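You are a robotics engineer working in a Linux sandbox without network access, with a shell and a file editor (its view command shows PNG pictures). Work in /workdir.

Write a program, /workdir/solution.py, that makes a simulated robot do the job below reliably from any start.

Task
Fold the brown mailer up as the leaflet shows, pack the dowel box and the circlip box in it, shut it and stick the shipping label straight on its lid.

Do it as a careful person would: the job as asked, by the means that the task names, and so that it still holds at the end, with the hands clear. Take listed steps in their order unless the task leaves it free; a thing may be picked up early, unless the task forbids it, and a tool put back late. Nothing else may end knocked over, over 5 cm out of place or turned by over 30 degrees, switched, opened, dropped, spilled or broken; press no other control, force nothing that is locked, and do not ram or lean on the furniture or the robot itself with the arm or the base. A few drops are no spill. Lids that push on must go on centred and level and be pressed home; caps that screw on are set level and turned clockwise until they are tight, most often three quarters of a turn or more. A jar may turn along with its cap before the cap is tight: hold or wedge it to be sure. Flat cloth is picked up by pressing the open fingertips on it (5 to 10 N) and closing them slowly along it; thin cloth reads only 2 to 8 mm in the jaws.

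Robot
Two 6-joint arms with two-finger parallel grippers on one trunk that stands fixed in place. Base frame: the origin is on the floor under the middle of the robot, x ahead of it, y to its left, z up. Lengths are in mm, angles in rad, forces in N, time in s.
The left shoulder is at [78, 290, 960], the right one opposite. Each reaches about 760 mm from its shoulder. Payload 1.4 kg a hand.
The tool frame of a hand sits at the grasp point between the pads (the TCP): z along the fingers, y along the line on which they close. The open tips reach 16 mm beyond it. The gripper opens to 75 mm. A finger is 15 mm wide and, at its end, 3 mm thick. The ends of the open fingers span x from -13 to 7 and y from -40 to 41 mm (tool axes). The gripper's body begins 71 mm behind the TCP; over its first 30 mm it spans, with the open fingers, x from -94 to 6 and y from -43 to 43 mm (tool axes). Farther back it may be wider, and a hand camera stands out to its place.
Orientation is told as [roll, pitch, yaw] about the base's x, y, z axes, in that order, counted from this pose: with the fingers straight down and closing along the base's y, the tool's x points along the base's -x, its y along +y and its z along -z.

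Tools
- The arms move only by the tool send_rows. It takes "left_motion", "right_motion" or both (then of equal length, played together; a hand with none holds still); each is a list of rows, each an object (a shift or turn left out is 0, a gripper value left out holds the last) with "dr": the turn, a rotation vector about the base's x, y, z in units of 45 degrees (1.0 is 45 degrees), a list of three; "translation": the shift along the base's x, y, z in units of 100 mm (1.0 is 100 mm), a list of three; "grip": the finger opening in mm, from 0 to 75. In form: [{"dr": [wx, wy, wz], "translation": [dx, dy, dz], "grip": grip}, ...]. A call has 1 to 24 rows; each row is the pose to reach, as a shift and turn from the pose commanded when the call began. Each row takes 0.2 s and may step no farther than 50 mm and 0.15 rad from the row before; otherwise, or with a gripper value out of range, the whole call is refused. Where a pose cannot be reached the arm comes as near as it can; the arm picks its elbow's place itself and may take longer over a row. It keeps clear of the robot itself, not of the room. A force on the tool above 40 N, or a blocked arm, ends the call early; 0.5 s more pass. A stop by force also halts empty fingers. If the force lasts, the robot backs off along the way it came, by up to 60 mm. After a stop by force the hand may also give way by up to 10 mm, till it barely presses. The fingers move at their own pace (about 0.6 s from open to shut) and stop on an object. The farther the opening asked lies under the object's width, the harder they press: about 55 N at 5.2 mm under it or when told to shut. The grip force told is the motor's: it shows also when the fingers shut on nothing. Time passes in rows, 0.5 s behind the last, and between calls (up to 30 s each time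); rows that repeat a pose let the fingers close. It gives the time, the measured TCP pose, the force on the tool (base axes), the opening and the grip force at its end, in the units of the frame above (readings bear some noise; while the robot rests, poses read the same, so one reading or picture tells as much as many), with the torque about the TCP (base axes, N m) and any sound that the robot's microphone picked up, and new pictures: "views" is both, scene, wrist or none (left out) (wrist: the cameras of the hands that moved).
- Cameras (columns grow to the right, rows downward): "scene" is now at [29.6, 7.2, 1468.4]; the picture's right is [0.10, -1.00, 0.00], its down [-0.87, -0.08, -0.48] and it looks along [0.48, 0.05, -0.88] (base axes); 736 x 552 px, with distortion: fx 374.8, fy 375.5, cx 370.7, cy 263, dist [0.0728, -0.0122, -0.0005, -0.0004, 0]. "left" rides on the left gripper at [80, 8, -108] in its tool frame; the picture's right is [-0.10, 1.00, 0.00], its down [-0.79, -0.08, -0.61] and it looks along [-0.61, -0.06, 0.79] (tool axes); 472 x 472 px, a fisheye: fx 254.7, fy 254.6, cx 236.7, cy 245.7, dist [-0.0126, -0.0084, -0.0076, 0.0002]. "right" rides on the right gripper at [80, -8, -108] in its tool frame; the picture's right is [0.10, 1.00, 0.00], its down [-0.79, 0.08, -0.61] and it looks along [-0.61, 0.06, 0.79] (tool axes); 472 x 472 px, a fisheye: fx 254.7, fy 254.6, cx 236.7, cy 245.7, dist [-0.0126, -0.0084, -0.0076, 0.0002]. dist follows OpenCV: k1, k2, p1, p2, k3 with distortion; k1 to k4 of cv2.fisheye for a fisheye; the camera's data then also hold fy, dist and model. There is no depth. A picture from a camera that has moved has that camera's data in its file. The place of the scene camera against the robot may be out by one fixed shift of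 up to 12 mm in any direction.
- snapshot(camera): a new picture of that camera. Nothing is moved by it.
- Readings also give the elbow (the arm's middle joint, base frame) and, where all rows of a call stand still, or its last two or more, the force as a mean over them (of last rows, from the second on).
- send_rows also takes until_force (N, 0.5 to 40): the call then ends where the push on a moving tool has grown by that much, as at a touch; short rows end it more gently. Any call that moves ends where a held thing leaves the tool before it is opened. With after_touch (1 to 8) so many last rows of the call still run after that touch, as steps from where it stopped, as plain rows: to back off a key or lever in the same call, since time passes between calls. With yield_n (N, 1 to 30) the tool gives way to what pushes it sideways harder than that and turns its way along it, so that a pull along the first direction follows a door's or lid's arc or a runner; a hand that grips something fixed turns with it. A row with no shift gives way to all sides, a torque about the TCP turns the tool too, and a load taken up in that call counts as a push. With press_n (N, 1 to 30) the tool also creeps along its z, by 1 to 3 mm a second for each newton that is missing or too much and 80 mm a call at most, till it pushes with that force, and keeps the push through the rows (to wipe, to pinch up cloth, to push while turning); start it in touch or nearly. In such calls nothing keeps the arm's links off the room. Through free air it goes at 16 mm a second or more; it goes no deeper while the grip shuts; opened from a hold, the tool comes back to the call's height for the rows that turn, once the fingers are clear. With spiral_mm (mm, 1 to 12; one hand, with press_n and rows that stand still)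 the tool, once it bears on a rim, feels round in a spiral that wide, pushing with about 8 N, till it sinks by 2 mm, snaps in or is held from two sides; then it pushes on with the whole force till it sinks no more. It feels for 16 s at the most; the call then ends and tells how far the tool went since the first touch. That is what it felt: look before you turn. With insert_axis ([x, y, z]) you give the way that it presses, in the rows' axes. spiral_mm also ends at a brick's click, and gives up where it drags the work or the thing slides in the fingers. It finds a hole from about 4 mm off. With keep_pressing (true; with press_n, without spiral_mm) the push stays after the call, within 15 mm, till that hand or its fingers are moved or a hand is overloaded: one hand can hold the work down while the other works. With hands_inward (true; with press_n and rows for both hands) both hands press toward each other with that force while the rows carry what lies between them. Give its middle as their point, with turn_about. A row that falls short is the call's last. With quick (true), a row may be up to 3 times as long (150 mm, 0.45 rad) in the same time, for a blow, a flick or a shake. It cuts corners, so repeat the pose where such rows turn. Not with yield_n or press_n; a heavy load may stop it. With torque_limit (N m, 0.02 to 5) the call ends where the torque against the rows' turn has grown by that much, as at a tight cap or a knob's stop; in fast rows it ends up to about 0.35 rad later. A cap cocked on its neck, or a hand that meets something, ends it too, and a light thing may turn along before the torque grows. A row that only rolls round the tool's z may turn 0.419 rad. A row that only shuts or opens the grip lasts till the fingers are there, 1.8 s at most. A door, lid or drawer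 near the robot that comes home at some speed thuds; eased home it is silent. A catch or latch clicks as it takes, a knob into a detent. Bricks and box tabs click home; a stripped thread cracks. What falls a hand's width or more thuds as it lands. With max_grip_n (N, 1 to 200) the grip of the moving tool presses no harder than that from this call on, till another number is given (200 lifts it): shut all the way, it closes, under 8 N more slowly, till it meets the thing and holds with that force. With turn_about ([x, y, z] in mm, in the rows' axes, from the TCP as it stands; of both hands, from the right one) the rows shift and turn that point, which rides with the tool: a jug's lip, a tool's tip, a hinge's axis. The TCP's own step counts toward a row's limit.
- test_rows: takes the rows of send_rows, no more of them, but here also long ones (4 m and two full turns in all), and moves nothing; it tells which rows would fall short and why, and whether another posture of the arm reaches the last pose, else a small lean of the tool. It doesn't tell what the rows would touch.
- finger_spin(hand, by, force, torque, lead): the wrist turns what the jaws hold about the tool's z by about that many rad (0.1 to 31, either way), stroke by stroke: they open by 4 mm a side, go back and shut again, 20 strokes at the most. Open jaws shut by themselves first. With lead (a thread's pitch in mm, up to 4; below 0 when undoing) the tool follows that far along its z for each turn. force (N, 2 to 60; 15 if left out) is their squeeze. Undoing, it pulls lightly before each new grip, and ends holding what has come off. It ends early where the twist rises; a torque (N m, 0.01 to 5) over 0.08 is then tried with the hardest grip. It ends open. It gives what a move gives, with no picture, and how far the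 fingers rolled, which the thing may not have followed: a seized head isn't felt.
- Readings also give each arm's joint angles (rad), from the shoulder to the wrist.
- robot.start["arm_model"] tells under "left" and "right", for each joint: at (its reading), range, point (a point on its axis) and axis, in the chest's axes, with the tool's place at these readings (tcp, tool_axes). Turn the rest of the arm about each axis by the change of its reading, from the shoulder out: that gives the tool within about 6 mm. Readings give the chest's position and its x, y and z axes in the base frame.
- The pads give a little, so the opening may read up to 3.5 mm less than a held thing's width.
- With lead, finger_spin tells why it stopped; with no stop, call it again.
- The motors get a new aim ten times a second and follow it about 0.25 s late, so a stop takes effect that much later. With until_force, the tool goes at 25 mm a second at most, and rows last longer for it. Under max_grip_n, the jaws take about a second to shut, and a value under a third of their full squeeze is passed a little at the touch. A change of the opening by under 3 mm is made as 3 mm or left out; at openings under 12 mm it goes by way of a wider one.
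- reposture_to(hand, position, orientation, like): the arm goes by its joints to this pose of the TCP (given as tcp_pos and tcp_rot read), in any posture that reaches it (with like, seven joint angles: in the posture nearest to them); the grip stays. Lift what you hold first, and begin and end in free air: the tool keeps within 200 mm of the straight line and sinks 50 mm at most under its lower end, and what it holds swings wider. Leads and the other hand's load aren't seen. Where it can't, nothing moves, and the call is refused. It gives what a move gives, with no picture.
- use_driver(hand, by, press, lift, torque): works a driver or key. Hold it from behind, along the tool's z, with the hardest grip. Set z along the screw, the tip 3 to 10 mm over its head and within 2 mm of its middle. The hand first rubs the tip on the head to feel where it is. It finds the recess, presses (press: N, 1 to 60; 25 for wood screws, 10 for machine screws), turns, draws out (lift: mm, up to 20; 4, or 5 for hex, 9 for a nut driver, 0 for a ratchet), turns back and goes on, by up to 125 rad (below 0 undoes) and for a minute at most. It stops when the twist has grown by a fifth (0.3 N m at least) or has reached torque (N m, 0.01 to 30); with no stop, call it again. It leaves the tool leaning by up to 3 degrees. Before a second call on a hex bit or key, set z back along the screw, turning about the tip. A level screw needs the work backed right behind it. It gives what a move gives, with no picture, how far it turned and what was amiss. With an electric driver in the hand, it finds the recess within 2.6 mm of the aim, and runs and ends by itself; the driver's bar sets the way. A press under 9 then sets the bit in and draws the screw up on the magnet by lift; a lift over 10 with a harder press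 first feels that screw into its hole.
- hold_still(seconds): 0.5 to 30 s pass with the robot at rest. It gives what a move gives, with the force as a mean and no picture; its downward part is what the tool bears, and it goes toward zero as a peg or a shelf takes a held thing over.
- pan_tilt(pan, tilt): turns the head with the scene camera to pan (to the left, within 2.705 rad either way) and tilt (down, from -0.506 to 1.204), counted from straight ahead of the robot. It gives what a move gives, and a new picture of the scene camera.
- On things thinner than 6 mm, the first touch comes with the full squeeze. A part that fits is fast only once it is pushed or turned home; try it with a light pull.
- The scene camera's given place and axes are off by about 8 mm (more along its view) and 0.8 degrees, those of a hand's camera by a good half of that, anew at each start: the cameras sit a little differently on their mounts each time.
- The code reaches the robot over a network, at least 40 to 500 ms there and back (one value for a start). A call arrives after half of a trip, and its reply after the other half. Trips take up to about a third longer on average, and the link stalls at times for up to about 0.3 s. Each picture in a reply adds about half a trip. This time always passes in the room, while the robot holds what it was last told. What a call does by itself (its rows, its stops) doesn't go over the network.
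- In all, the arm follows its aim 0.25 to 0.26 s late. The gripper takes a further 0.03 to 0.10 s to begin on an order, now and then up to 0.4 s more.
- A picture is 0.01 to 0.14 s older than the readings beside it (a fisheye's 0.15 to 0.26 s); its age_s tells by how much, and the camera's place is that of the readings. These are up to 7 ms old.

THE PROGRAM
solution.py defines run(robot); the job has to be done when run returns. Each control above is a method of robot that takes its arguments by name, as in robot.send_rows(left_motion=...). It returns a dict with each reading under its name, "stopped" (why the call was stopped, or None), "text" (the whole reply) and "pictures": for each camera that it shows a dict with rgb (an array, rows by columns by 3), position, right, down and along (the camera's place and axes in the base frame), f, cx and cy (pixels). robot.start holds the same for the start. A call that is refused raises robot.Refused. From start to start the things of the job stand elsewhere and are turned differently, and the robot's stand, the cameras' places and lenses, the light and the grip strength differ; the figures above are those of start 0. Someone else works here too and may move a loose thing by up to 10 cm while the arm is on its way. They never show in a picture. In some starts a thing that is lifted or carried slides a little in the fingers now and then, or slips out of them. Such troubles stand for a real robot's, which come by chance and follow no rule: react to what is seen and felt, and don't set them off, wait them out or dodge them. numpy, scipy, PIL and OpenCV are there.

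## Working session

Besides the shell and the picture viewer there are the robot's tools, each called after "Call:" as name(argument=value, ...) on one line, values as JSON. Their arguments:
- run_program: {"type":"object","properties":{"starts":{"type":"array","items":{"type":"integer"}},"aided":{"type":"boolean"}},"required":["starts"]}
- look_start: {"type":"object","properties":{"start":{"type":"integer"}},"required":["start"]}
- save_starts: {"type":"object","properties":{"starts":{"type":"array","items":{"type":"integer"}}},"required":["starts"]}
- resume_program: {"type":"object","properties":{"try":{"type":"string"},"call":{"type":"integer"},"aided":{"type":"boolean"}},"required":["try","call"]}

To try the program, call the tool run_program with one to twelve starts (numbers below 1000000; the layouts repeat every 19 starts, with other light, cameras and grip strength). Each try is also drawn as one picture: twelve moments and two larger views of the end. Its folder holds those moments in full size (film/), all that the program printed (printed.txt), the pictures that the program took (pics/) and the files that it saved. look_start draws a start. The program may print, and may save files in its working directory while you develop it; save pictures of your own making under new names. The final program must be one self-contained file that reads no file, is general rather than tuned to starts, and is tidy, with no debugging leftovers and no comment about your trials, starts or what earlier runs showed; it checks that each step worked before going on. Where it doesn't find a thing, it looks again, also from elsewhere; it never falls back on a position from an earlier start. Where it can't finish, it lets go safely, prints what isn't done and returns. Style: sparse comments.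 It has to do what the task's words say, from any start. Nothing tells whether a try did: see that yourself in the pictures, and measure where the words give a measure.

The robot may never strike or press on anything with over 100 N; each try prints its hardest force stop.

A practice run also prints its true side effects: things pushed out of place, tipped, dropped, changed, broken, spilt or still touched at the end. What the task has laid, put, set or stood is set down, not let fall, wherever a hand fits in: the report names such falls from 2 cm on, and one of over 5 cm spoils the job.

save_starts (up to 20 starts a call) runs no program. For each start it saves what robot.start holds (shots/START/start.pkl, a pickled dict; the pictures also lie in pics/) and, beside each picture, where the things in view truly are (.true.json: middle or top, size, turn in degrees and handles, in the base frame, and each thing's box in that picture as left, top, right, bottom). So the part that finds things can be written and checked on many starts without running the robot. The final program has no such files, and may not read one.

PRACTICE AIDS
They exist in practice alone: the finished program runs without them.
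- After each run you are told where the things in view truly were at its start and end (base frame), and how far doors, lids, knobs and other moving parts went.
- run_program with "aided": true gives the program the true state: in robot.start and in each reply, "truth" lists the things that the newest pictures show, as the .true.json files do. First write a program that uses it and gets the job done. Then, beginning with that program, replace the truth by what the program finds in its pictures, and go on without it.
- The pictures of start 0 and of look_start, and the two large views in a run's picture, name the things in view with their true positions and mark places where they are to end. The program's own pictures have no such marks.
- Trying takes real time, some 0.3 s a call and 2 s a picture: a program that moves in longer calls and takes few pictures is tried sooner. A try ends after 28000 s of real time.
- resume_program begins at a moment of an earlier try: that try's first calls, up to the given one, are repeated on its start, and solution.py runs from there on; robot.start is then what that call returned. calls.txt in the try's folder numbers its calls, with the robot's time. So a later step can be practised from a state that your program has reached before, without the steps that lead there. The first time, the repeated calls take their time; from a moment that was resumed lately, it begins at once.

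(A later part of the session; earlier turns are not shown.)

Call:
run_program(starts=[180,181,182,183,184,185,186,187,188,189,190,191])

```text
start 180: the program ran to its end; ended at 1047 s after 408 calls; force stops 1, the hardest at 40 N; side effects: none; picture: runs/122_start180/film.png
truly, at the start (base frame, mm): brown mailer middle [385.0, -100.0, 741.0], turned -94.0 degrees; dowel box middle [484.0, -343.0, 748.0], turned 98.0 degrees; brown mailer inside top [389.0, -101.0, 743.0], turned -94.0 degrees; circlip box middle [658.0, -277.0, 749.0], turned 8.0 degrees; shipping label middle [639.0, 240.0, 815.0], turned -110.0 degrees; brown mailer right wall top middle [374.0, -253.0, 741.0], turned to 0.0 degrees (shut 90.0, open 0.0); brown mailer right inner wall middle [372.0, -286.0, 741.0], turned to 0.0 degrees (shut 90.0, open 0.0); brown mailer left front ear middle [310.0, 14.0, 741.0], turned to -0.0 degrees (shut 90.0, open 0.0); brown mailer right outer wall middle [377.0, -219.0, 741.0], turned to -0.0 degrees (shut 90.0, open 0.0); brown mailer right front ear middle [295.0, -203.0, 741.0], turned to -0.0 degrees (shut 90.0, open 0.0); brown mailer front wall middle [301.0, -95.0, 741.0], turned to -0.0 degrees (shut 90.0, open 0.0); brown mailer right back ear middle [460.0, -215.0, 741.0], turned to 0.0 degrees (shut 90.0, open 0.0); brown mailer left outer wall middle [394.0, 18.0, 741.0], turned to -0.0 degrees (shut 90.0, open 0.0); brown mailer left wall top middle [396.0, 52.0, 741.0], turned to 0.0 degrees (shut 90.0, open 0.0); brown mailer left inner wall middle [398.0, 85.0, 741.0], turned to 0.0 degrees (shut 90.0, open 0.0); brown mailer back wall middle [470.0, -107.0, 741.0], turned to -0.0 degrees (shut 90.0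, open 0.0)
truly, at the end (base frame, mm): brown mailer middle [376.0, -13.0, 741.0], turned -87.0 degrees; brown mailer inside top [380.0, -13.0, 743.0], turned -87.0 degrees; shipping label middle [381.0, -35.0, 802.0], turned -87.0 degrees; lead boot middle [349.0, 445.0, 749.0], turned -90.0 degrees; lead boot middle [349.0, 500.0, 749.0], turned -90.0 degrees; lead boot middle [349.0, 555.0, 749.0], turned -90.0 degrees; ignition lead middle [500.0, 439.0, 745.0]; ignition lead middle [500.0, 494.0, 745.0]; ignition lead middle [500.0, 549.0, 745.0]; brown mailer right wall top middle [380.0, -98.0, 802.0], turned to 92.6 degrees (shut 90.0, open 0.0); brown mailer right front ear middle [350.0, -100.0, 771.0], turned to 89.5 degrees (shut 90.0, open 0.0); brown mailer right outer wall middle [380.0, -102.0, 772.0], turned to 89.6 degrees (shut 90.0, open 0.0); brown mailer right inner wall middle [380.0, -95.0, 772.0], turned to 86.7 degrees (shut 90.0, open 0.0); brown mailer right lid wing middle [381.0, -85.0, 778.0], turned to 103.2 degrees (shut 90.0, open 0.0); brown mailer left wall top middle [372.0, 72.0, 803.0], turned to 87.1 degrees (shut 90.0, open 0.0)
truly, parts that move: brown mailer right wall top turns from 90 (shut) to 0 (open) degrees: 0 at the start, 0 to 98.8 on the way, 92.6 at the end; brown mailer right inner wall turns from 90 (shut) to 0 (open) degrees: 0 at the start, 0 to 111.6 on the way, 86.7 at the end; brown mailer left front ear turns from 90 (shut) to 0 (open) degrees: -0 at the start, -75.7 to 154.7 on the way, 89.5 at the end; brown mailer right outer wall turns from 90 (shut) to 0 (open) degrees: -0 at the start, -0 to 90.5 on the way, 89.6 at the end; brown mailer right front ear turns from 90 (shut) to 0 (open) degrees: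 -0 at the start, -75.7 to 157 on the way, 89.5 at the end; brown mailer front wall turns from 90 (shut) to 0 (open) degrees: -0 at the start, -0 to 160.3 on the way, 89.4 at the end; brown mailer right back ear turns from 90 (shut) to 0 (open) degrees: 0 at the start, -29.2 to 155.9 on the way, 89.5 at the end; brown mailer left outer wall turns from 90 (shut) to 0 (open) degrees: -0 at the start, -0 to 90.5 on the way, 89.5 at the end
The mailer is folded, packed, shut and labelled.

start 181: the program ran to its end; ended at 833 s after 381 calls; force stops 0; side effects: none; picture: runs/122_start181/film.png
truly, at the start (base frame, mm): brown mailer middle [251.0, -86.0, 741.0], turned -64.0 degrees; dowel box middle [408.0, -221.0, 748.0], turned -75.0 degrees; brown mailer inside top [254.0, -84.0, 743.0], turned -64.0 degrees; circlip box middle [539.0, -240.0, 749.0], turned -155.0 degrees; shipping label middle [429.0, 332.0, 815.0], turned -82.0 degrees; brown mailer right wall top middle [317.0, -224.0, 741.0], turned to 0.0 degrees (shut 90.0, open 0.0); brown mailer right inner wall middle [331.0, -254.0, 741.0], turned to 0.0 degrees (shut 90.0, open 0.0); brown mailer right outer wall middle [302.0, -194.0, 741.0], turned to -0.0 degrees (shut 90.0, open 0.0); brown mailer right back ear middle [373.0, -149.0, 741.0], turned to 0.0 degrees (shut 90.0, open 0.0); brown mailer right front ear middle [223.0, -220.0, 741.0], turned to -0.0 degrees (shut 90.0, open 0.0); brown mailer right lid wing middle [445.0, -104.0, 741.0], turned to 0.0 degrees (shut 90.0, open 0.0); brown mailer back wall middle [327.0, -50.0, 741.0], turned to -0.0 degrees (shut 90.0, open 0.0); brown mailer left back ear middle [279.0, 48.0, 741.0], turned to 0.0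 degrees (shut 90.0, open 0.0); brown mailer front wall middle [175.0, -122.0, 741.0], turned to 0.0 degrees (shut 90.0, open 0.0); brown mailer left wall top middle [185.0, 52.0, 741.0], turned to 0.0 degrees (shut 90.0, open 0.0); brown mailer left inner wall middle [171.0, 82.0, 741.0], turned to 0.0 degrees (shut 90.0, open 0.0)
truly, at the end (base frame, mm): brown mailer middle [393.0, -15.0, 741.0], turned -86.0 degrees; brown mailer inside top [397.0, -14.0, 743.0], turned -86.0 degrees; shipping label middle [398.0, -29.0, 802.0], turned -84.0 degrees; lead boot middle [199.0, 495.0, 749.0], turned -90.0 degrees; lead boot middle [199.0, 550.0, 749.0], turned -90.0 degrees; ignition lead middle [350.0, 489.0, 745.0]; ignition lead middle [350.0, 544.0, 745.0]; lead boot middle [199.0, 605.0, 749.0], turned -90.0 degrees; ignition lead middle [350.0, 599.0, 745.0]; label feeder middle [472.0, 338.0, 777.0], turned -82.0 degrees; lead boot middle [501.0, 495.0, 749.0], turned -90.0 degrees; lead boot middle [501.0, 550.0, 749.0], turned -90.0 degrees; lead boot middle [501.0, 605.0, 749.0], turned -90.0 degrees; brown mailer right wall top middle [399.0, -100.0, 803.0], turned to 84.3 degrees (shut 90.0, open 0.0); brown mailer right front ear middle [369.0, -102.0, 771.0], turned to 89.5 degrees (shut 90.0, open 0.0); brown mailer right outer wall middle [399.0, -103.0, 772.0], turned to 89.6 degrees (shut 90.0, open 0.0)
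truly, parts that move: brown mailer right wall top turns from 90 (shut) to 0 (open) degrees: 0 at the start, 0 to 96.7 on the way, 84.3 at the end; brown mailer right inner wall turns from 90 (shut) to 0 (open) degrees: 0 at the start, -2 to 111.3 on the way, 95 at the end; brown mailer right outer wall turns from 90 (shut) to 0 (open) degrees: -0 at the start, -0 to 90.5 on the way, 89.6 at the end; brown mailer right back ear turns from 90 (shut) to 0 (open) degrees: 0 at the start, -28.5 to 133.8 on the way, 89.5 at the end; brown mailer right front ear turns from 90 (shut) to 0 (open) degrees: -0 at the start, -72.2 to 155.5 on the way, 89.5 at the end; brown mailer right lid wing turns from 90 (shut) to 0 (open) degrees: 0 at the start, -1.4 to 172 on the way, 103.2 at the end; brown mailer back wall turns from 90 (shut) to 0 (open) degrees: -0 at the start, -0 to 148.7 on the way, 91.1 at the end; brown mailer left back ear turns from 90 (shut) to 0 (open) degrees: 0 at the start, -28.5 to 155.1 on the way, 89.5 at the end
The mailer is folded, packed, shut and labelled.

start 182: the program ran to its end; ended at 846 s after 376 calls; force stops 0; side effects: none; picture: runs/122_start182/film.png
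truly, at the start (base frame, mm): brown mailer middle [439.0, 31.0, 741.0], turned -83.0 degrees; dowel box middle [637.0, -212.0, 748.0], turned 139.0 degrees; brown mailer inside top [443.0, 31.0, 743.0], turned -83.0 degrees; circlip box middle [529.0, -292.0, 749.0], turned 0.0 degrees; shipping label middle [578.0, 273.0, 815.0], turned -69.0 degrees; brown mailer left front ear middle [344.0, 129.0, 741.0], turned to -0.0 degrees (shut 90.0, open 0.0); brown mailer left outer wall middle [425.0, 149.0, 741.0], turned to -0.0 degrees (shut 90.0, open 0.0); brown mailer front wall middle [356.0, 21.0, 741.0], turned to 0.0 degrees (shut 90.0, open 0.0); brown mailer left wall top middle [421.0, 183.0, 741.0], turned to 0.0 degrees (shut 90.0, open 0.0); brown mailer left inner wall middle [418.0, 216.0, 741.0], turned to 0.0 degrees (shut 90.0, open 0.0); brown mailer right front ear middle [369.0, -87.0, 741.0], turned to -0.0 degrees (shut 90.0, open 0.0); brown mailer right wall top middle [457.0, -121.0, 741.0], turned to 0.0 degrees (shut 90.0, open 0.0); brown mailer right inner wall middle [461.0, -154.0, 741.0], turned to 0.0 degrees (shut 90.0, open 0.0); brown mailer right outer wall middle [453.0, -87.0, 741.0], turned to -0.0 degrees (shut 90.0, open 0.0); brown mailer left back ear middle [509.0, 148.0, 741.0], turned to 0.0 degrees (shut 90.0, open 0.0); brown mailer back wall middle [523.0, 41.0, 741.0], turned to -0.0 degrees (shut 90.0, open 0.0)
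truly, at the end (base frame, mm): brown mailer middle [370.0, -9.0, 741.0], turned -89.0 degrees; brown mailer inside top [374.0, -9.0, 743.0], turned -89.0 degrees; shipping label middle [374.0, -24.0, 802.0], turned -89.0 degrees; lead boot middle [349.0, 495.0, 749.0], turned -90.0 degrees; lead boot middle [349.0, 550.0, 749.0], turned -90.0 degrees; lead boot middle [349.0, 605.0, 749.0], turned -90.0 degrees; ignition lead middle [500.0, 489.0, 745.0]; ignition lead middle [500.0, 544.0, 745.0]; ignition lead middle [500.0, 599.0, 745.0]; brown mailer right wall top middle [371.0, -94.0, 802.0], turned to 92.2 degrees (shut 90.0, open 0.0); brown mailer right front ear middle [341.0, -95.0, 771.0], turned to 89.5 degrees (shut 90.0, open 0.0); brown mailer left wall top middle [368.0, 76.0, 803.0], turned to 89.5 degrees (shut 90.0, open 0.0); brown mailer right outer wall middle [371.0, -98.0, 772.0], turned to 89.6 degrees (shut 90.0, open 0.0); brown mailer left front ear middle [338.0, 76.0, 771.0], turned to 89.5 degrees (shut 90.0, open 0.0); brown mailer right inner wall middle [371.0, -90.0, 772.0], turned to 87.1 degrees (shut 90.0, open 0.0); brown mailer left outer wall middle [368.0, 79.0, 772.0], turned to 89.5 degrees (shut 90.0, open 0.0)
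truly, parts that move: brown mailer left front ear turns from 90 (shut) to 0 (open) degrees: -0 at the start, -74 to 154.2 on the way, 89.5 at the end; brown mailer left outer wall turns from 90 (shut) to 0 (open) degrees: -0 at the start, -0 to 90.5 on the way, 89.5 at the end; brown mailer front wall turns from 90 (shut) to 0 (open) degrees: 0 at the start, 0 to 159.8 on the way, 89.3 at the end; brown mailer left wall top turns from 90 (shut) to 0 (open) degrees: 0 at the start, 0 to 98.6 on the way, 89.5 at the end; brown mailer left inner wall turns from 90 (shut) to 0 (open) degrees: 0 at the start, -2.2 to 109.5 on the way, 89.8 at the end; brown mailer right front ear turns from 90 (shut) to 0 (open) degrees: -0 at the start, -74 to 155 on the way, 89.5 at the end; brown mailer right wall top turns from 90 (shut) to 0 (open) degrees: 0 at the start, 0 to 99.2 on the way, 92.2 at the end; brown mailer right inner wall turns from 90 (shut) to 0 (open) degrees: 0 at the start, -2.2 to 107.1 on the way, 87.1 at the end
The mailer is folded, packed, shut and labelled.

start 183: the program ran to its end; ended at 834 s after 365 calls; force stops 0; side effects: none; picture: runs/122_start183/film.png
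truly, at the start (base frame, mm): brown mailer middle [341.0, -92.0, 741.0], turned -82.0 degrees; dowel box middle [571.0, -263.0, 748.0], turned 113.0 degrees; brown mailer inside top [345.0, -91.0, 743.0], turned -82.0 degrees; circlip box middle [466.0, -300.0, 749.0], turned 80.0 degrees; shipping label middle [381.0, 283.0, 815.0], turned -91.0 degrees; brown mailer left wall top middle [321.0, 60.0, 741.0], turned to 0.0 degrees (shut 90.0, open 0.0); brown mailer left front ear middle [244.0, 5.0, 741.0], turned to -0.0 degrees (shut 90.0, open 0.0); brown mailer left inner wall middle [316.0, 93.0, 741.0], turned to 0.0 degrees (shut 90.0, open 0.0); brown mailer left outer wall middle [325.0, 26.0, 741.0], turned to -0.0 degrees (shut 90.0, open 0.0); brown mailer left back ear middle [409.0, 27.0, 741.0], turned to 0.0 degrees (shut 90.0, open 0.0); brown mailer front wall middle [258.0, -103.0, 741.0], turned to 0.0 degrees (shut 90.0, open 0.0); brown mailer back wall middle [425.0, -80.0, 741.0], turned to -0.0 degrees (shut 90.0, open 0.0); brown mailer left lid wing middle [494.0, 29.0, 741.0], turned to 0.0 degrees (shut 90.0, open 0.0); label feeder middle [424.0, 283.0, 777.0], turned -91.0 degrees; brown mailer right front ear middle [273.0, -211.0, 741.0], turned to -0.0 degrees (shut 90.0, open 0.0); brown mailer lid middle [507.0, -69.0, 741.0], turned to -0.0 degrees (shut 90.0, open 0.0)
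truly, at the end (base frame, mm): brown mailer middle [384.0, -72.0, 741.0], turned -91.0 degrees; dowel box middle [391.0, -101.0, 751.0], turned -1.0 degrees; brown mailer inside top [388.0, -72.0, 743.0], turned -91.0 degrees; shipping label middle [385.0, -85.0, 802.0], turned -89.0 degrees; lead boot middle [299.0, 495.0, 749.0], turned -90.0 degrees; lead boot middle [299.0, 550.0, 749.0], turned -90.0 degrees; lead boot middle [299.0, 605.0, 749.0], turned -90.0 degrees; label feeder middle [424.0, 283.0, 777.0], turned -91.0 degrees; ignition lead middle [450.0, 489.0, 745.0]; ignition lead middle [450.0, 544.0, 745.0]; ignition lead middle [450.0, 599.0, 745.0]; brown mailer right wall top middle [382.0, -157.0, 802.0], turned to 91.9 degrees (shut 90.0, open 0.0); brown mailer right front ear middle [352.0, -157.0, 771.0], turned to 89.5 degrees (shut 90.0, open 0.0); brown mailer right outer wall middle [382.0, -161.0, 772.0], turned to 89.6 degrees (shut 90.0, open 0.0); brown mailer right inner wall middle [382.0, -154.0, 772.0], turned to 87.4 degrees (shut 90.0, open 0.0); brown mailer right lid wing middle [384.0, -144.0, 778.0], turned to 103.1 degrees (shut 90.0, open 0.0)
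truly, parts that move: brown mailer left wall top turns from 90 (shut) to 0 (open) degrees: 0 at the start, 0 to 98.9 on the way, 80.1 at the end; brown mailer left front ear turns from 90 (shut) to 0 (open) degrees: -0 at the start, -74.9 to 153.9 on the way, 89.5 at the end; brown mailer left inner wall turns from 90 (shut) to 0 (open) degrees: 0 at the start, 0 to 108.6 on the way, 99.1 at the end; brown mailer left outer wall turns from 90 (shut) to 0 (open) degrees: -0 at the start, -0 to 90.5 on the way, 89.6 at the end; brown mailer left back ear turns from 90 (shut) to 0 (open) degrees: 0 at the start, -27.9 to 156.6 on the way, 89.5 at the end; brown mailer front wall turns from 90 (shut) to 0 (open) degrees: 0 at the start, 0 to 160 on the way, 89.3 at the end; brown mailer back wall turns from 90 (shut) to 0 (open) degrees: -0 at the start, -0 to 148.6 on the way, 91.1 at the end; brown mailer left lid wing turns from 90 (shut) to 0 (open) degrees: 0 at the start, -1.5 to 172 on the way, 103.1 at the end
The mailer is folded, packed, shut and labelled.

start 184: the program ran to its end; ended at 803 s after 379 calls; force stops 0; side effects: none; picture: runs/122_start184/film.png
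truly, at the start (base frame, mm): brown mailer middle [409.0, 54.0, 741.0], turned 119.0 degrees; dowel box middle [445.0, -316.0, 748.0], turned 100.0 degrees; brown mailer inside top [406.0, 52.0, 743.0], turned 119.0 degrees; circlip box middle [320.0, -271.0, 749.0], turned -19.0 degrees; shipping label middle [598.0, 270.0, 815.0], turned -63.0 degrees; brown mailer left lid wing middle [311.0, -114.0, 741.0], turned to 0.0 degrees (shut 90.0, open 0.0); brown mailer left back ear middle [389.0, -81.0, 741.0], turned to 0.0 degrees (shut 90.0, open 0.0); brown mailer right back ear middle [284.0, 109.0, 741.0], turned to 0.0 degrees (shut 90.0, open 0.0); brown mailer right lid wing middle [214.0, 59.0, 741.0], turned to 0.0 degrees (shut 90.0, open 0.0); brown mailer left inner wall middle [500.0, -109.0, 741.0], turned to 0.0 degrees (shut 90.0, open 0.0); brown mailer left wall top middle [484.0, -80.0, 741.0], turned to 0.0 degrees (shut 90.0, open 0.0); brown mailer lid middle [263.0, -27.0, 741.0], turned to -0.0 degrees (shut 90.0, open 0.0); brown mailer left outer wall middle [467.0, -50.0, 741.0], turned to -0.0 degrees (shut 90.0, open 0.0); brown mailer right outer wall middle [352.0, 158.0, 741.0], turned to -0.0 degrees (shut 90.0, open 0.0); brown mailer right wall top middle [335.0, 188.0, 741.0], turned to 0.0 degrees (shut 90.0, open 0.0); brown mailer tuck flap middle [194.0, -66.0, 741.0], turned to -0.0 degrees (shut 90.0, open 0.0)
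truly, at the end (base frame, mm): brown mailer middle [388.0, 6.0, 741.0], turned -85.0 degrees; brown mailer inside top [392.0, 7.0, 743.0], turned -85.0 degrees; circlip box middle [396.0, 43.0, 752.0], turned 4.0 degrees; shipping label middle [392.0, -12.0, 802.0], turned -86.0 degrees; lead boot middle [299.0, 495.0, 749.0], turned -90.0 degrees; lead boot middle [299.0, 550.0, 749.0], turned -90.0 degrees; lead boot middle [299.0, 605.0, 749.0], turned -90.0 degrees; ignition lead middle [450.0, 489.0, 745.0]; ignition lead middle [450.0, 544.0, 745.0]; ignition lead middle [450.0, 599.0, 745.0]; brown mailer left wall top middle [381.0, 91.0, 803.0], turned to 82.9 degrees (shut 90.0, open 0.0); brown mailer left front ear middle [350.0, 89.0, 771.0], turned to 89.5 degrees (shut 90.0, open 0.0); brown mailer left outer wall middle [380.0, 95.0, 772.0], turned to 89.6 degrees (shut 90.0, open 0.0); brown mailer right wall top middle [395.0, -78.0, 803.0], turned to 89.1 degrees (shut 90.0, open 0.0); lead boot middle [601.0, 495.0, 749.0], turned -90.0 degrees; brown mailer left inner wall middle [381.0, 88.0, 773.0], turned to 96.3 degrees (shut 90.0, open 0.0)
truly, parts that move: brown mailer left lid wing turns from 90 (shut) to 0 (open) degrees: 0 at the start, -1.5 to 172 on the way, 103.2 at the end; brown mailer left back ear turns from 90 (shut) to 0 (open) degrees: 0 at the start, -27.7 to 152.4 on the way, 89.5 at the end; brown mailer right back ear turns from 90 (shut) to 0 (open) degrees: 0 at the start, -27.7 to 131.4 on the way, 89.5 at the end; brown mailer right lid wing turns from 90 (shut) to 0 (open) degrees: 0 at the start, -1.4 to 172 on the way, 103.1 at the end; brown mailer left inner wall turns from 90 (shut) to 0 (open) degrees: 0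 at the start, -1.1 to 108.6 on the way, 96.3 at the end; brown mailer left wall top turns from 90 (shut) to 0 (open) degrees: 0 at the start, 0 to 98.6 on the way, 82.9 at the end; brown mailer lid turns from 90 (shut) to 0 (open) degrees: -0 at the start, -55.7 to 91.5 on the way, 91.4 at the end; brown mailer left outer wall turns from 90 (shut) to 0 (open) degrees: -0 at the start, -0 to 90.5 on the way, 89.6 at the end
The mailer is folded, packed, shut and labelled.

start 185: the program ran to its end; ended at 786 s after 359 calls; force stops 1, the hardest at 40 N; side effects: none; picture: runs/122_start185/film.png
truly, at the start (base frame, mm): brown mailer middle [361.0, 82.0, 741.0], turned -99.0 degrees; dowel box middle [506.0, -224.0, 748.0], turned 76.0 degrees; brown mailer inside top [365.0, 82.0, 743.0], turned -99.0 degrees; circlip box middle [394.0, -245.0, 749.0], turned 63.0 degrees; shipping label middle [527.0, 322.0, 815.0], turned -109.0 degrees; brown mailer left outer wall middle [380.0, 200.0, 741.0], turned to -0.0 degrees (shut 90.0, open 0.0); brown mailer left front ear middle [297.0, 203.0, 741.0], turned to -0.0 degrees (shut 90.0, open 0.0); brown mailer left wall top middle [386.0, 233.0, 741.0], turned to 0.0 degrees (shut 90.0, open 0.0); brown mailer left inner wall middle [391.0, 266.0, 741.0], turned to 0.0 degrees (shut 90.0, open 0.0); brown mailer front wall middle [278.0, 96.0, 741.0], turned to 0.0 degrees (shut 90.0, open 0.0); brown mailer left back ear middle [461.0, 176.0, 741.0], turned to 0.0 degrees (shut 90.0, open 0.0); brown mailer back wall middle [445.0, 69.0, 741.0], turned to -0.0 degrees (shut 90.0, open 0.0); brown mailer left lid wing middle [543.0, 153.0, 741.0], turned to 0.0 degrees (shut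 90.0, open 0.0); brown mailer right front ear middle [262.0, -11.0, 741.0], turned to -0.0 degrees (shut 90.0, open 0.0); label feeder middle [568.0, 309.0, 777.0], turned -109.0 degrees; brown mailer right outer wall middle [342.0, -35.0, 741.0], turned to -0.0 degrees (shut 90.0, open 0.0)
truly, at the end (base frame, mm): brown mailer middle [379.0, -36.0, 741.0], turned -91.0 degrees; brown mailer inside top [383.0, -36.0, 743.0], turned -91.0 degrees; circlip box middle [394.0, -2.0, 752.0], turned -2.0 degrees; shipping label middle [381.0, -54.0, 802.0], turned -92.0 degrees; lead boot middle [299.0, 545.0, 749.0], turned -90.0 degrees; lead boot middle [299.0, 600.0, 749.0], turned -90.0 degrees; lead boot middle [299.0, 655.0, 749.0], turned -90.0 degrees; ignition lead middle [450.0, 539.0, 745.0]; ignition lead middle [450.0, 594.0, 745.0]; ignition lead middle [450.0, 649.0, 745.0]; brown mailer right wall top middle [377.0, -121.0, 803.0], turned to 88.7 degrees (shut 90.0, open 0.0); brown mailer right front ear middle [347.0, -120.0, 771.0], turned to 89.5 degrees (shut 90.0, open 0.0); brown mailer right outer wall middle [377.0, -124.0, 772.0], turned to 89.5 degrees (shut 90.0, open 0.0); brown mailer right inner wall middle [377.0, -117.0, 773.0], turned to 90.7 degrees (shut 90.0, open 0.0); brown mailer right lid wing middle [379.0, -107.0, 778.0], turned to 103.2 degrees (shut 90.0, open 0.0); label feeder middle [568.0, 309.0, 777.0], turned -109.0 degrees
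truly, parts that move: brown mailer left outer wall turns from 90 (shut) to 0 (open) degrees: -0 at the start, -0 to 90.5 on the way, 89.6 at the end; brown mailer left front ear turns from 90 (shut) to 0 (open) degrees: -0 at the start, -75 to 155.9 on the way, 89.5 at the end; brown mailer left wall top turns from 90 (shut) to 0 (open) degrees: 0 at the start, 0 to 99 on the way, 83.2 at the end; brown mailer left inner wall turns from 90 (shut) to 0 (open) degrees: 0 at the start, -0.8 to 109.8 on the way, 96.1 at the end; brown mailer front wall turns from 90 (shut) to 0 (open) degrees: 0 at the start, 0 to 160.1 on the way, 89.3 at the end; brown mailer left back ear turns from 90 (shut) to 0 (open) degrees: 0 at the start, -29 to 153.5 on the way, 89.5 at the end; brown mailer back wall turns from 90 (shut) to 0 (open) degrees: -0 at the start, -0 to 148.8 on the way, 91.1 at the end; brown mailer left lid wing turns from 90 (shut) to 0 (open) degrees: 0 at the start, -1.5 to 172 on the way, 103.2 at the end
The mailer is folded, packed, shut and labelled.

start 186: the program ran to its end; ended at 790 s after 353 calls; force stops 1, the hardest at 40 N; side effects: none; picture: runs/122_start186/film.png
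truly, at the start (base frame, mm): brown mailer middle [468.0, -63.0, 741.0], turned -106.0 degrees; dowel box middle [565.0, -263.0, 748.0], turned -56.0 degrees; brown mailer inside top [472.0, -65.0, 743.0], turned -106.0 degrees; circlip box middle [450.0, -364.0, 749.0], turned -145.0 degrees; shipping label middle [529.0, 252.0, 815.0], turned -91.0 degrees; brown mailer left front ear middle [418.0, 64.0, 741.0], turned to -0.0 degrees (shut 90.0, open 0.0); brown mailer front wall middle [387.0, -40.0, 741.0], turned to 0.0 degrees (shut 90.0, open 0.0); brown mailer left outer wall middle [501.0, 51.0, 741.0], turned to -0.0 degrees (shut 90.0, open 0.0); brown mailer left wall top middle [510.0, 84.0, 741.0], turned to 0.0 degrees (shut 90.0, open 0.0); brown mailer left inner wall middle [519.0, 116.0, 741.0], turned to 0.0 degrees (shut 90.0, open 0.0); brown mailer right front ear middle [359.0, -145.0, 741.0], turned to -0.0 degrees (shut 90.0, open 0.0); brown mailer left back ear middle [578.0, 18.0, 741.0], turned to 0.0 degrees (shut 90.0, open 0.0); brown mailer right outer wall middle [436.0, -178.0, 741.0], turned to -0.0 degrees (shut 90.0, open 0.0); label feeder middle [572.0, 252.0, 777.0], turned -91.0 degrees; brown mailer back wall middle [550.0, -87.0, 741.0], turned to -0.0 degrees (shut 90.0, open 0.0); brown mailer right wall top middle [427.0, -211.0, 741.0], turned to 0.0 degrees (shut 90.0, open 0.0)
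truly, at the end (base frame, mm): brown mailer middle [375.0, -12.0, 741.0], turned -84.0 degrees; brown mailer inside top [379.0, -12.0, 743.0], turned -84.0 degrees; shipping label middle [379.0, -29.0, 802.0], turned -84.0 degrees; lead boot middle [349.0, 495.0, 749.0], turned -90.0 degrees; lead boot middle [349.0, 550.0, 749.0], turned -90.0 degrees; lead boot middle [349.0, 605.0, 749.0], turned -90.0 degrees; ignition lead middle [500.0, 489.0, 745.0]; ignition lead middle [500.0, 544.0, 745.0]; ignition lead middle [500.0, 599.0, 745.0]; brown mailer right wall top middle [384.0, -97.0, 803.0], turned to 85.9 degrees (shut 90.0, open 0.0); brown mailer right front ear middle [354.0, -100.0, 771.0], turned to 89.5 degrees (shut 90.0, open 0.0); brown mailer right outer wall middle [385.0, -100.0, 772.0], turned to 89.6 degrees (shut 90.0, open 0.0); brown mailer right inner wall middle [384.0, -93.0, 773.0], turned to 93.4 degrees (shut 90.0, open 0.0); brown mailer left wall top middle [366.0, 72.0, 803.0], turned to 81.2 degrees (shut 90.0, open 0.0); brown mailer right back ear middle [414.0, -94.0, 770.0], turned to 89.5 degrees (shut 90.0, open 0.0)
truly, parts that move: brown mailer left front ear turns from 90 (shut) to 0 (open) degrees: -0 at the start, -76.7 to 156.2 on the way, 89.5 at the end; brown mailer front wall turns from 90 (shut) to 0 (open) degrees: 0 at the start, 0 to 160.6 on the way, 89.3 at the end; brown mailer left outer wall turns from 90 (shut) to 0 (open) degrees: -0 at the start, -0 to 90.5 on the way, 89.6 at the end; brown mailer left wall top turns from 90 (shut) to 0 (open) degrees: 0 at the start, 0 to 99 on the way, 81.2 at the end; brown mailer left inner wall turns from 90 (shut) to 0 (open) degrees: 0 at the start, -0.5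 to 110.7 on the way, 98.1 at the end; brown mailer right front ear turns from 90 (shut) to 0 (open) degrees: -0 at the start, -76.7 to 156.7 on the way, 89.5 at the end; brown mailer left back ear turns from 90 (shut) to 0 (open) degrees: 0 at the start, -27.7 to 154.3 on the way, 89.5 at the end; brown mailer right outer wall turns from 90 (shut) to 0 (open) degrees: -0 at the start, -0 to 90.4 on the way, 89.6 at the end
The mailer is folded, packed, shut and labelled.

start 187: the program ran to its end; ended at 822 s after 377 calls; force stops 0; side effects: none; picture: runs/122_start187/film.png
truly, at the start (base frame, mm): brown mailer middle [404.0, 63.0, 741.0], turned -87.0 degrees; dowel box middle [544.0, -181.0, 748.0], turned 94.0 degrees; brown mailer inside top [408.0, 63.0, 743.0], turned -87.0 degrees; circlip box middle [639.0, -194.0, 749.0], turned -110.0 degrees; shipping label middle [513.0, 364.0, 815.0], turned -109.0 degrees; brown mailer left front ear middle [315.0, 167.0, 741.0], turned to -0.0 degrees (shut 90.0, open 0.0); brown mailer left wall top middle [396.0, 215.0, 741.0], turned to 0.0 degrees (shut 90.0, open 0.0); brown mailer left outer wall middle [398.0, 182.0, 741.0], turned to -0.0 degrees (shut 90.0, open 0.0); brown mailer left inner wall middle [395.0, 249.0, 741.0], turned to 0.0 degrees (shut 90.0, open 0.0); brown mailer front wall middle [319.0, 59.0, 741.0], turned to 0.0 degrees (shut 90.0, open 0.0); brown mailer left back ear middle [481.0, 175.0, 741.0], turned to 0.0 degrees (shut 90.0, open 0.0); brown mailer back wall middle [488.0, 67.0, 741.0], turned to -0.0 degrees (shut 90.0, open 0.0); brown mailer left lid wing middle [566.0, 170.0, 741.0], turned to 0.0 degrees (shut 90.0, open 0.0);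 label feeder middle [553.0, 351.0, 777.0], turned -109.0 degrees; brown mailer right front ear middle [326.0, -50.0, 741.0], turned to -0.0 degrees (shut 90.0, open 0.0); brown mailer right outer wall middle [409.0, -56.0, 741.0], turned to -0.0 degrees (shut 90.0, open 0.0)
truly, at the end (base frame, mm): brown mailer middle [380.0, -14.0, 741.0], turned -94.0 degrees; brown mailer inside top [384.0, -14.0, 743.0], turned -94.0 degrees; shipping label middle [379.0, -30.0, 802.0], turned -93.0 degrees; lead boot middle [349.0, 545.0, 749.0], turned -90.0 degrees; lead boot middle [349.0, 600.0, 749.0], turned -90.0 degrees; ignition lead middle [500.0, 539.0, 745.0]; ignition lead middle [500.0, 594.0, 745.0]; label feeder middle [553.0, 350.0, 777.0], turned -109.0 degrees; brown mailer right wall top middle [374.0, -99.0, 802.0], turned to 91.7 degrees (shut 90.0, open 0.0); brown mailer right front ear middle [343.0, -97.0, 771.0], turned to 89.5 degrees (shut 90.0, open 0.0); brown mailer right outer wall middle [374.0, -102.0, 772.0], turned to 89.6 degrees (shut 90.0, open 0.0); ignition lead middle [500.0, 649.0, 745.0]; brown mailer right inner wall middle [374.0, -95.0, 772.0], turned to 87.6 degrees (shut 90.0, open 0.0); brown mailer right lid wing middle [376.0, -87.0, 778.0], turned to 101.0 degrees (shut 90.0, open 0.0); brown mailer left wall top middle [385.0, 71.0, 803.0], turned to 90.3 degrees (shut 90.0, open 0.0)
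truly, parts that move: brown mailer left front ear turns from 90 (shut) to 0 (open) degrees: -0 at the start, -74.4 to 156.3 on the way, 89.5 at the end; brown mailer left wall top turns from 90 (shut) to 0 (open) degrees: 0 at the start, 0 to 99.2 on the way, 90.3 at the end; brown mailer left outer wall turns from 90 (shut) to 0 (open) degrees: -0 at the start, -0 to 90.4 on the way, 89.5 at the end; brown mailer left inner wall turns from 90 (shut) to 0 (open) degrees: 0 at the start, 0 to 97.9 on the way, 89.1 at the end; brown mailer front wall turns from 90 (shut) to 0 (open) degrees: 0 at the start, 0 to 159.9 on the way, 89.3 at the end; brown mailer left back ear turns from 90 (shut) to 0 (open) degrees: 0 at the start, -24 to 127.5 on the way, 89.5 at the end; brown mailer back wall turns from 90 (shut) to 0 (open) degrees: -0 at the start, -0 to 146.9 on the way, 91.1 at the end; brown mailer left lid wing turns from 90 (shut) to 0 (open) degrees: 0 at the start, -1.5 to 172 on the way, 103.1 at the end
The mailer is folded, packed, shut and labelled.

start 188: the program ran to its end; ended at 820 s after 382 calls; force stops 0; side effects: none; picture: runs/122_start188/film.png
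truly, at the start (base frame, mm): brown mailer middle [300.0, -19.0, 741.0], turned -116.0 degrees; dowel box middle [412.0, -333.0, 748.0], turned 10.0 degrees; brown mailer inside top [304.0, -21.0, 743.0], turned -116.0 degrees; circlip box middle [279.0, -326.0, 749.0], turned -120.0 degrees; shipping label middle [496.0, 179.0, 815.0], turned -66.0 degrees; brown mailer front wall middle [224.0, 17.0, 741.0], turned to 0.0 degrees (shut 90.0, open 0.0); brown mailer left front ear middle [273.0, 115.0, 741.0], turned to -0.0 degrees (shut 90.0, open 0.0); brown mailer left outer wall middle [352.0, 88.0, 741.0], turned to -0.0 degrees (shut 90.0, open 0.0); brown mailer left wall top middle [367.0, 118.0, 741.0], turned to 0.0 degrees (shut 90.0, open 0.0); brown mailer back wall middle [376.0, -56.0, 741.0], turned to -0.0 degrees (shut 90.0, open 0.0); brown mailer right front ear middle [178.0, -81.0, 741.0], turned to -0.0 degrees (shut 90.0, open 0.0); brown mailer left back ear middle [422.0, 42.0, 741.0], turned to 0.0 degrees (shut 90.0, open 0.0); brown mailer right inner wall middle [219.0, -187.0, 741.0], turned to 0.0 degrees (shut 90.0, open 0.0); brown mailer right outer wall middle [248.0, -127.0, 741.0], turned to -0.0 degrees (shut 90.0, open 0.0); brown mailer right back ear middle [328.0, -154.0, 741.0], turned to 0.0 degrees (shut 90.0, open 0.0); brown mailer left inner wall middle [381.0, 148.0, 741.0], turned to 0.0 degrees (shut 90.0, open 0.0)
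truly, at the end (base frame, mm): brown mailer middle [376.0, -83.0, 741.0], turned -93.0 degrees; brown mailer inside top [380.0, -83.0, 743.0], turned -93.0 degrees; circlip box middle [388.0, -51.0, 752.0], turned 177.0 degrees; shipping label middle [376.0, -100.0, 802.0], turned -95.0 degrees; lead boot middle [249.0, 445.0, 749.0], turned -90.0 degrees; lead boot middle [249.0, 500.0, 749.0], turned -90.0 degrees; lead boot middle [249.0, 555.0, 749.0], turned -90.0 degrees; ignition lead middle [400.0, 439.0, 745.0]; ignition lead middle [400.0, 494.0, 745.0]; ignition lead middle [400.0, 549.0, 745.0]; brown mailer right wall top middle [371.0, -168.0, 803.0], turned to 83.1 degrees (shut 90.0, open 0.0); brown mailer right front ear middle [341.0, -166.0, 771.0], turned to 89.5 degrees (shut 90.0, open 0.0); brown mailer right outer wall middle [371.0, -171.0, 772.0], turned to 89.6 degrees (shut 90.0, open 0.0); brown mailer right inner wall middle [371.0, -164.0, 773.0], turned to 96.2 degrees (shut 90.0, open 0.0); brown mailer right back ear middle [401.0, -169.0, 770.0], turned to 89.5 degrees (shut 90.0, open 0.0); lead boot middle [551.0, 445.0, 749.0], turned -90.0 degrees
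truly, parts that move: brown mailer front wall turns from 90 (shut) to 0 (open) degrees: 0 at the start, 0 to 158.8 on the way, 89.3 at the end; brown mailer left front ear turns from 90 (shut) to 0 (open) degrees: -0 at the start, -70.8 to 154.9 on the way, 89.5 at the end; brown mailer left outer wall turns from 90 (shut) to 0 (open) degrees: -0 at the start, -0 to 90.4 on the way, 89.6 at the end; brown mailer left wall top turns from 90 (shut) to 0 (open) degrees: 0 at the start, 0 to 95.2 on the way, 81.6 at the end; brown mailer back wall turns from 90 (shut) to 0 (open) degrees: -0 at the start, -0 to 149.3 on the way, 91.1 at the end; brown mailer right front ear turns from 90 (shut) to 0 (open) degrees: -0 at the start, -70.8 to 157.6 on the way, 89.5 at the end; brown mailer left back ear turns from 90 (shut) to 0 (open) degrees: 0 at the start, -30.7 to 121.4 on the way, 89.5 at the end; brown mailer right inner wall turns from 90 (shut) to 0 (open) degrees: 0 at the start, -1.5 to 112 on the way, 96.2 at the end
The mailer is folded, packed, shut and labelled.

start 189: the program ran to its end; ended at 748 s after 352 calls; force stops 0; side effects: none; picture: runs/122_start189/film.png
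truly, at the start (base frame, mm): brown mailer middle [416.0, 19.0, 741.0], turned -56.0 degrees; dowel box middle [567.0, -270.0, 748.0], turned 43.0 degrees; brown mailer inside top [419.0, 21.0, 743.0], turned -56.0 degrees; circlip box middle [428.0, -331.0, 749.0], turned -108.0 degrees; shipping label middle [535.0, 308.0, 815.0], turned -95.0 degrees; brown mailer left outer wall middle [348.0, 117.0, 741.0], turned to -0.0 degrees (shut 90.0, open 0.0); brown mailer left front ear middle [286.0, 62.0, 741.0], turned to -0.0 degrees (shut 90.0, open 0.0); brown mailer left wall top middle [329.0, 145.0, 741.0], turned to 0.0 degrees (shut 90.0, open 0.0); brown mailer left inner wall middle [310.0, 173.0, 741.0], turned to 0.0 degrees (shut 90.0, open 0.0); brown mailer left back ear middle [423.0, 156.0, 741.0], turned to 0.0 degrees (shut 90.0, open 0.0); brown mailer front wall middle [346.0, -28.0, 741.0], turned to 0.0 degrees (shut 90.0, open 0.0); brown mailer back wall middle [485.0, 67.0, 741.0], turned to -0.0 degrees (shut 90.0, open 0.0); brown mailer left lid wing middle [498.0, 196.0, 741.0], turned to 0.0 degrees (shut 90.0, open 0.0); brown mailer right front ear middle [408.0, -118.0, 741.0], turned to -0.0 degrees (shut 90.0, open 0.0); brown mailer lid middle [554.0, 114.0, 741.0], turned to -0.0 degrees (shut 90.0, open 0.0); brown mailer right outer wall middle [483.0, -79.0, 741.0], turned to -0.0 degrees (shut 90.0, open 0.0)
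truly, at the end (base frame, mm): brown mailer middle [405.0, 5.0, 741.0], turned -87.0 degrees; brown mailer inside top [409.0, 5.0, 743.0], turned -87.0 degrees; shipping label middle [407.0, -14.0, 802.0], turned -87.0 degrees; lead boot middle [349.0, 495.0, 749.0], turned -90.0 degrees; lead boot middle [349.0, 550.0, 749.0], turned -90.0 degrees; lead boot middle [349.0, 605.0, 749.0], turned -90.0 degrees; ignition lead middle [500.0, 489.0, 745.0]; ignition lead middle [500.0, 544.0, 745.0]; ignition lead middle [500.0, 599.0, 745.0]; label feeder middle [578.0, 305.0, 777.0], turned -95.0 degrees; brown mailer left wall top middle [401.0, 90.0, 802.0], turned to 91.9 degrees (shut 90.0, open 0.0); brown mailer left front ear middle [370.0, 89.0, 771.0], turned to 89.5 degrees (shut 90.0, open 0.0); brown mailer left outer wall middle [400.0, 94.0, 772.0], turned to 89.6 degrees (shut 90.0, open 0.0); brown mailer right wall top middle [409.0, -80.0, 803.0], turned to 82.9 degrees (shut 90.0, open 0.0); brown mailer right front ear middle [378.0, -81.0, 771.0], turned to 89.5 degrees (shut 90.0, open 0.0); brown mailer left inner wall middle [401.0, 87.0, 772.0], turned to 87.5 degrees (shut 90.0, open 0.0)
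truly, parts that move: brown mailer left outer wall turns from 90 (shut) to 0 (open) degrees: -0 at the start, -0 to 90.5 on the way, 89.6 at the end; brown mailer left front ear turns from 90 (shut) to 0 (open) degrees: -0 at the start, -74.4 to 155.9 on the way, 89.5 at the end; brown mailer left wall top turns from 90 (shut) to 0 (open) degrees: 0 at the start, 0 to 98.8 on the way, 91.9 at the end; brown mailer left inner wall turns from 90 (shut) to 0 (open) degrees: 0 at the start, -0.7 to 110.3 on the way, 87.5 at the end; brown mailer left back ear turns from 90 (shut) to 0 (open) degrees: 0 at the start, -28.1 to 155.3 on the way, 89.5 at the end; brown mailer front wall turns from 90 (shut) to 0 (open) degrees: 0 at the start, 0 to 159.9 on the way, 89.3 at the end; brown mailer back wall turns from 90 (shut) to 0 (open) degrees: -0 at the start, -0 to 148.6 on the way, 91.1 at the end; brown mailer left lid wing turns from 90 (shut) to 0 (open) degrees: 0 at the start, -1.5 to 172 on the way, 103.1 at the end
The mailer is folded, packed, shut and labelled.

start 190: the program ran to its end; ended at 808 s after 360 calls; force stops 0; side effects: none; picture: runs/122_start190/film.png
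truly, at the start (base frame, mm): brown mailer middle [323.0, 43.0, 741.0], turned -91.0 degrees; dowel box middle [564.0, -256.0, 748.0], turned -102.0 degrees; brown mailer inside top [327.0, 42.0, 743.0], turned -91.0 degrees; circlip box middle [464.0, -216.0, 749.0], turned -3.0 degrees; shipping label middle [511.0, 326.0, 815.0], turned -60.0 degrees; brown mailer front wall middle [239.0, 44.0, 741.0], turned to 0.0 degrees (shut 90.0, open 0.0); brown mailer left front ear middle [242.0, 153.0, 741.0], turned to -0.0 degrees (shut 90.0, open 0.0); brown mailer left outer wall middle [325.0, 162.0, 741.0], turned to -0.0 degrees (shut 90.0, open 0.0); brown mailer left wall top middle [326.0, 195.0, 741.0], turned to 0.0 degrees (shut 90.0, open 0.0); brown mailer right front ear middle [238.0, -65.0, 741.0], turned to -0.0 degrees (shut 90.0, open 0.0); brown mailer back wall middle [408.0, 41.0, 741.0], turned to -0.0 degrees (shut 90.0, open 0.0); brown mailer left inner wall middle [326.0, 229.0, 741.0], turned to 0.0 degrees (shut 90.0, open 0.0); brown mailer left back ear middle [408.0, 150.0, 741.0], turned to 0.0 degrees (shut 90.0, open 0.0); brown mailer right outer wall middle [321.0, -76.0, 741.0], turned to -0.0 degrees (shut 90.0, open 0.0); brown mailer right wall top middle [321.0, -110.0, 741.0], turned to 0.0 degrees (shut 90.0, open 0.0); brown mailer right back ear middle [404.0, -68.0, 741.0], turned to 0.0 degrees (shut 90.0, open 0.0)
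truly, at the end (base frame, mm): brown mailer middle [382.0, 2.0, 741.0], turned -86.0 degrees; brown mailer inside top [386.0, 3.0, 743.0], turned -86.0 degrees; shipping label middle [388.0, -17.0, 802.0], turned -87.0 degrees; lead boot middle [249.0, 545.0, 749.0], turned -90.0 degrees; lead boot middle [249.0, 600.0, 749.0], turned -90.0 degrees; ignition lead middle [400.0, 539.0, 745.0]; lead boot middle [249.0, 655.0, 749.0], turned -90.0 degrees; ignition lead middle [400.0, 594.0, 745.0]; ignition lead middle [400.0, 649.0, 745.0]; label feeder middle [549.0, 348.0, 777.0], turned -60.0 degrees; lead boot middle [551.0, 545.0, 749.0], turned -90.0 degrees; brown mailer left wall top middle [377.0, 88.0, 803.0], turned to 85.3 degrees (shut 90.0, open 0.0); brown mailer right wall top middle [388.0, -83.0, 802.0], turned to 92.0 degrees (shut 90.0, open 0.0); brown mailer left front ear middle [346.0, 85.0, 771.0], turned to 89.5 degrees (shut 90.0, open 0.0); lead boot middle [551.0, 600.0, 749.0], turned -90.0 degrees; brown mailer right front ear middle [357.0, -84.0, 771.0], turned to 89.5 degrees (shut 90.0, open 0.0)
truly, parts that move: brown mailer front wall turns from 90 (shut) to 0 (open) degrees: 0 at the start, 0 to 160.2 on the way, 89.4 at the end; brown mailer left front ear turns from 90 (shut) to 0 (open) degrees: -0 at the start, -75.2 to 157.6 on the way, 89.5 at the end; brown mailer left outer wall turns from 90 (shut) to 0 (open) degrees: -0 at the start, -0 to 90.5 on the way, 89.6 at the end; brown mailer left wall top turns from 90 (shut) to 0 (open) degrees: 0 at the start, 0 to 98.8 on the way, 85.3 at the end; brown mailer right front ear turns from 90 (shut) to 0 (open) degrees: -0 at the start, -75.2 to 158.6 on the way, 89.5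 at the end; brown mailer back wall turns from 90 (shut) to 0 (open) degrees: -0 at the start, -0 to 148.6 on the way, 91.1 at the end; brown mailer left inner wall turns from 90 (shut) to 0 (open) degrees: 0 at the start, -1.4 to 109 on the way, 94.1 at the end; brown mailer left back ear turns from 90 (shut) to 0 (open) degrees: 0 at the start, -28.1 to 153.9 on the way, 89.5 at the end
The mailer is folded, packed, shut and labelled.

start 191: the program ran to its end; ended at 943 s after 389 calls; force stops 1, the hardest at 40 N; side effects: none; picture: runs/122_start191/film.png
truly, at the start (base frame, mm): brown mailer middle [459.0, 17.0, 741.0], turned 153.0 degrees; dowel box middle [549.0, -294.0, 748.0], turned 144.0 degrees; brown mailer inside top [457.0, 13.0, 743.0], turned 153.0 degrees; circlip box middle [353.0, -437.0, 749.0], turned -11.0 degrees; shipping label middle [518.0, 240.0, 815.0], turned -90.0 degrees; brown mailer tuck flap middle [349.0, -204.0, 741.0], turned to -0.0 degrees (shut 90.0, open 0.0); brown mailer lid middle [384.0, -133.0, 741.0], turned to -0.0 degrees (shut 90.0, open 0.0); lead boot middle [299.0, 445.0, 749.0], turned -90.0 degrees; brown mailer right lid wing middle [295.0, -89.0, 741.0], turned to 0.0 degrees (shut 90.0, open 0.0); lead boot middle [299.0, 500.0, 749.0], turned -90.0 degrees; brown mailer left lid wing middle [473.0, -178.0, 741.0], turned to 0.0 degrees (shut 90.0, open 0.0); lead boot middle [299.0, 555.0, 749.0], turned -90.0 degrees; brown mailer back wall middle [421.0, -59.0, 741.0], turned to -0.0 degrees (shut 90.0, open 0.0); brown mailer right back ear middle [325.0, -9.0, 741.0], turned to 0.0 degrees (shut 90.0, open 0.0); ignition lead middle [450.0, 439.0, 745.0];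 brown mailer left back ear middle [519.0, -106.0, 741.0], turned to 0.0 degrees (shut 90.0, open 0.0)
truly, at the end (base frame, mm): brown mailer middle [392.0, -20.0, 741.0], turned -91.0 degrees; brown mailer inside top [396.0, -21.0, 743.0], turned -91.0 degrees; shipping label middle [394.0, -36.0, 802.0], turned -91.0 degrees; lead boot middle [299.0, 445.0, 749.0], turned -90.0 degrees; lead boot middle [299.0, 500.0, 749.0], turned -90.0 degrees; lead boot middle [299.0, 555.0, 749.0], turned -90.0 degrees; ignition lead middle [450.0, 439.0, 745.0]; ignition lead middle [450.0, 494.0, 745.0]; ignition lead middle [450.0, 549.0, 745.0]; brown mailer right wall top middle [391.0, -106.0, 802.0], turned to 93.2 degrees (shut 90.0, open 0.0); brown mailer right front ear middle [361.0, -105.0, 771.0], turned to 89.5 degrees (shut 90.0, open 0.0); brown mailer right outer wall middle [391.0, -109.0, 772.0], turned to 89.6 degrees (shut 90.0, open 0.0); brown mailer right inner wall middle [391.0, -102.0, 772.0], turned to 86.1 degrees (shut 90.0, open 0.0); lead boot middle [601.0, 445.0, 749.0], turned -90.0 degrees; brown mailer right back ear middle [421.0, -106.0, 770.0], turned to 89.5 degrees (shut 90.0, open 0.0); lead boot middle [601.0, 500.0, 749.0], turned -90.0 degrees
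truly, parts that move: brown mailer tuck flap turns from 90 (shut) to 0 (open) degrees: -0 at the start, -0 to 115.4 on the way, 88.2 at the end; brown mailer lid turns from 90 (shut) to 0 (open) degrees: -0 at the start, -56.1 to 91.4 on the way, 91.4 at the end; brown mailer right lid wing turns from 90 (shut) to 0 (open) degrees: 0 at the start, -1.5 to 172 on the way, 103.1 at the end; brown mailer left lid wing turns from 90 (shut) to 0 (open) degrees: 0 at the start, -1.5 to 172 on the way, 103.1 at the end; brown mailer back wall turns from 90 (shut) to 0 (open) degrees: -0 at the start, -0.1 to 148.7 on the way, 91.1 at the end; brown mailer right back ear turns from 90 (shut) to 0 (open) degrees: 0 at the start, -28.6 to 135.4 on the way, 89.5 at the end; brown mailer left back ear turns from 90 (shut) to 0 (open) degrees: 0 at the start, -28.6 to 155 on the way, 89.5 at the end; brown mailer right front ear turns from 90 (shut) to 0 (open) degrees: -0 at the start, -73 to 157 on the way, 89.5 at the end
The mailer is folded, packed, shut and labelled.
```

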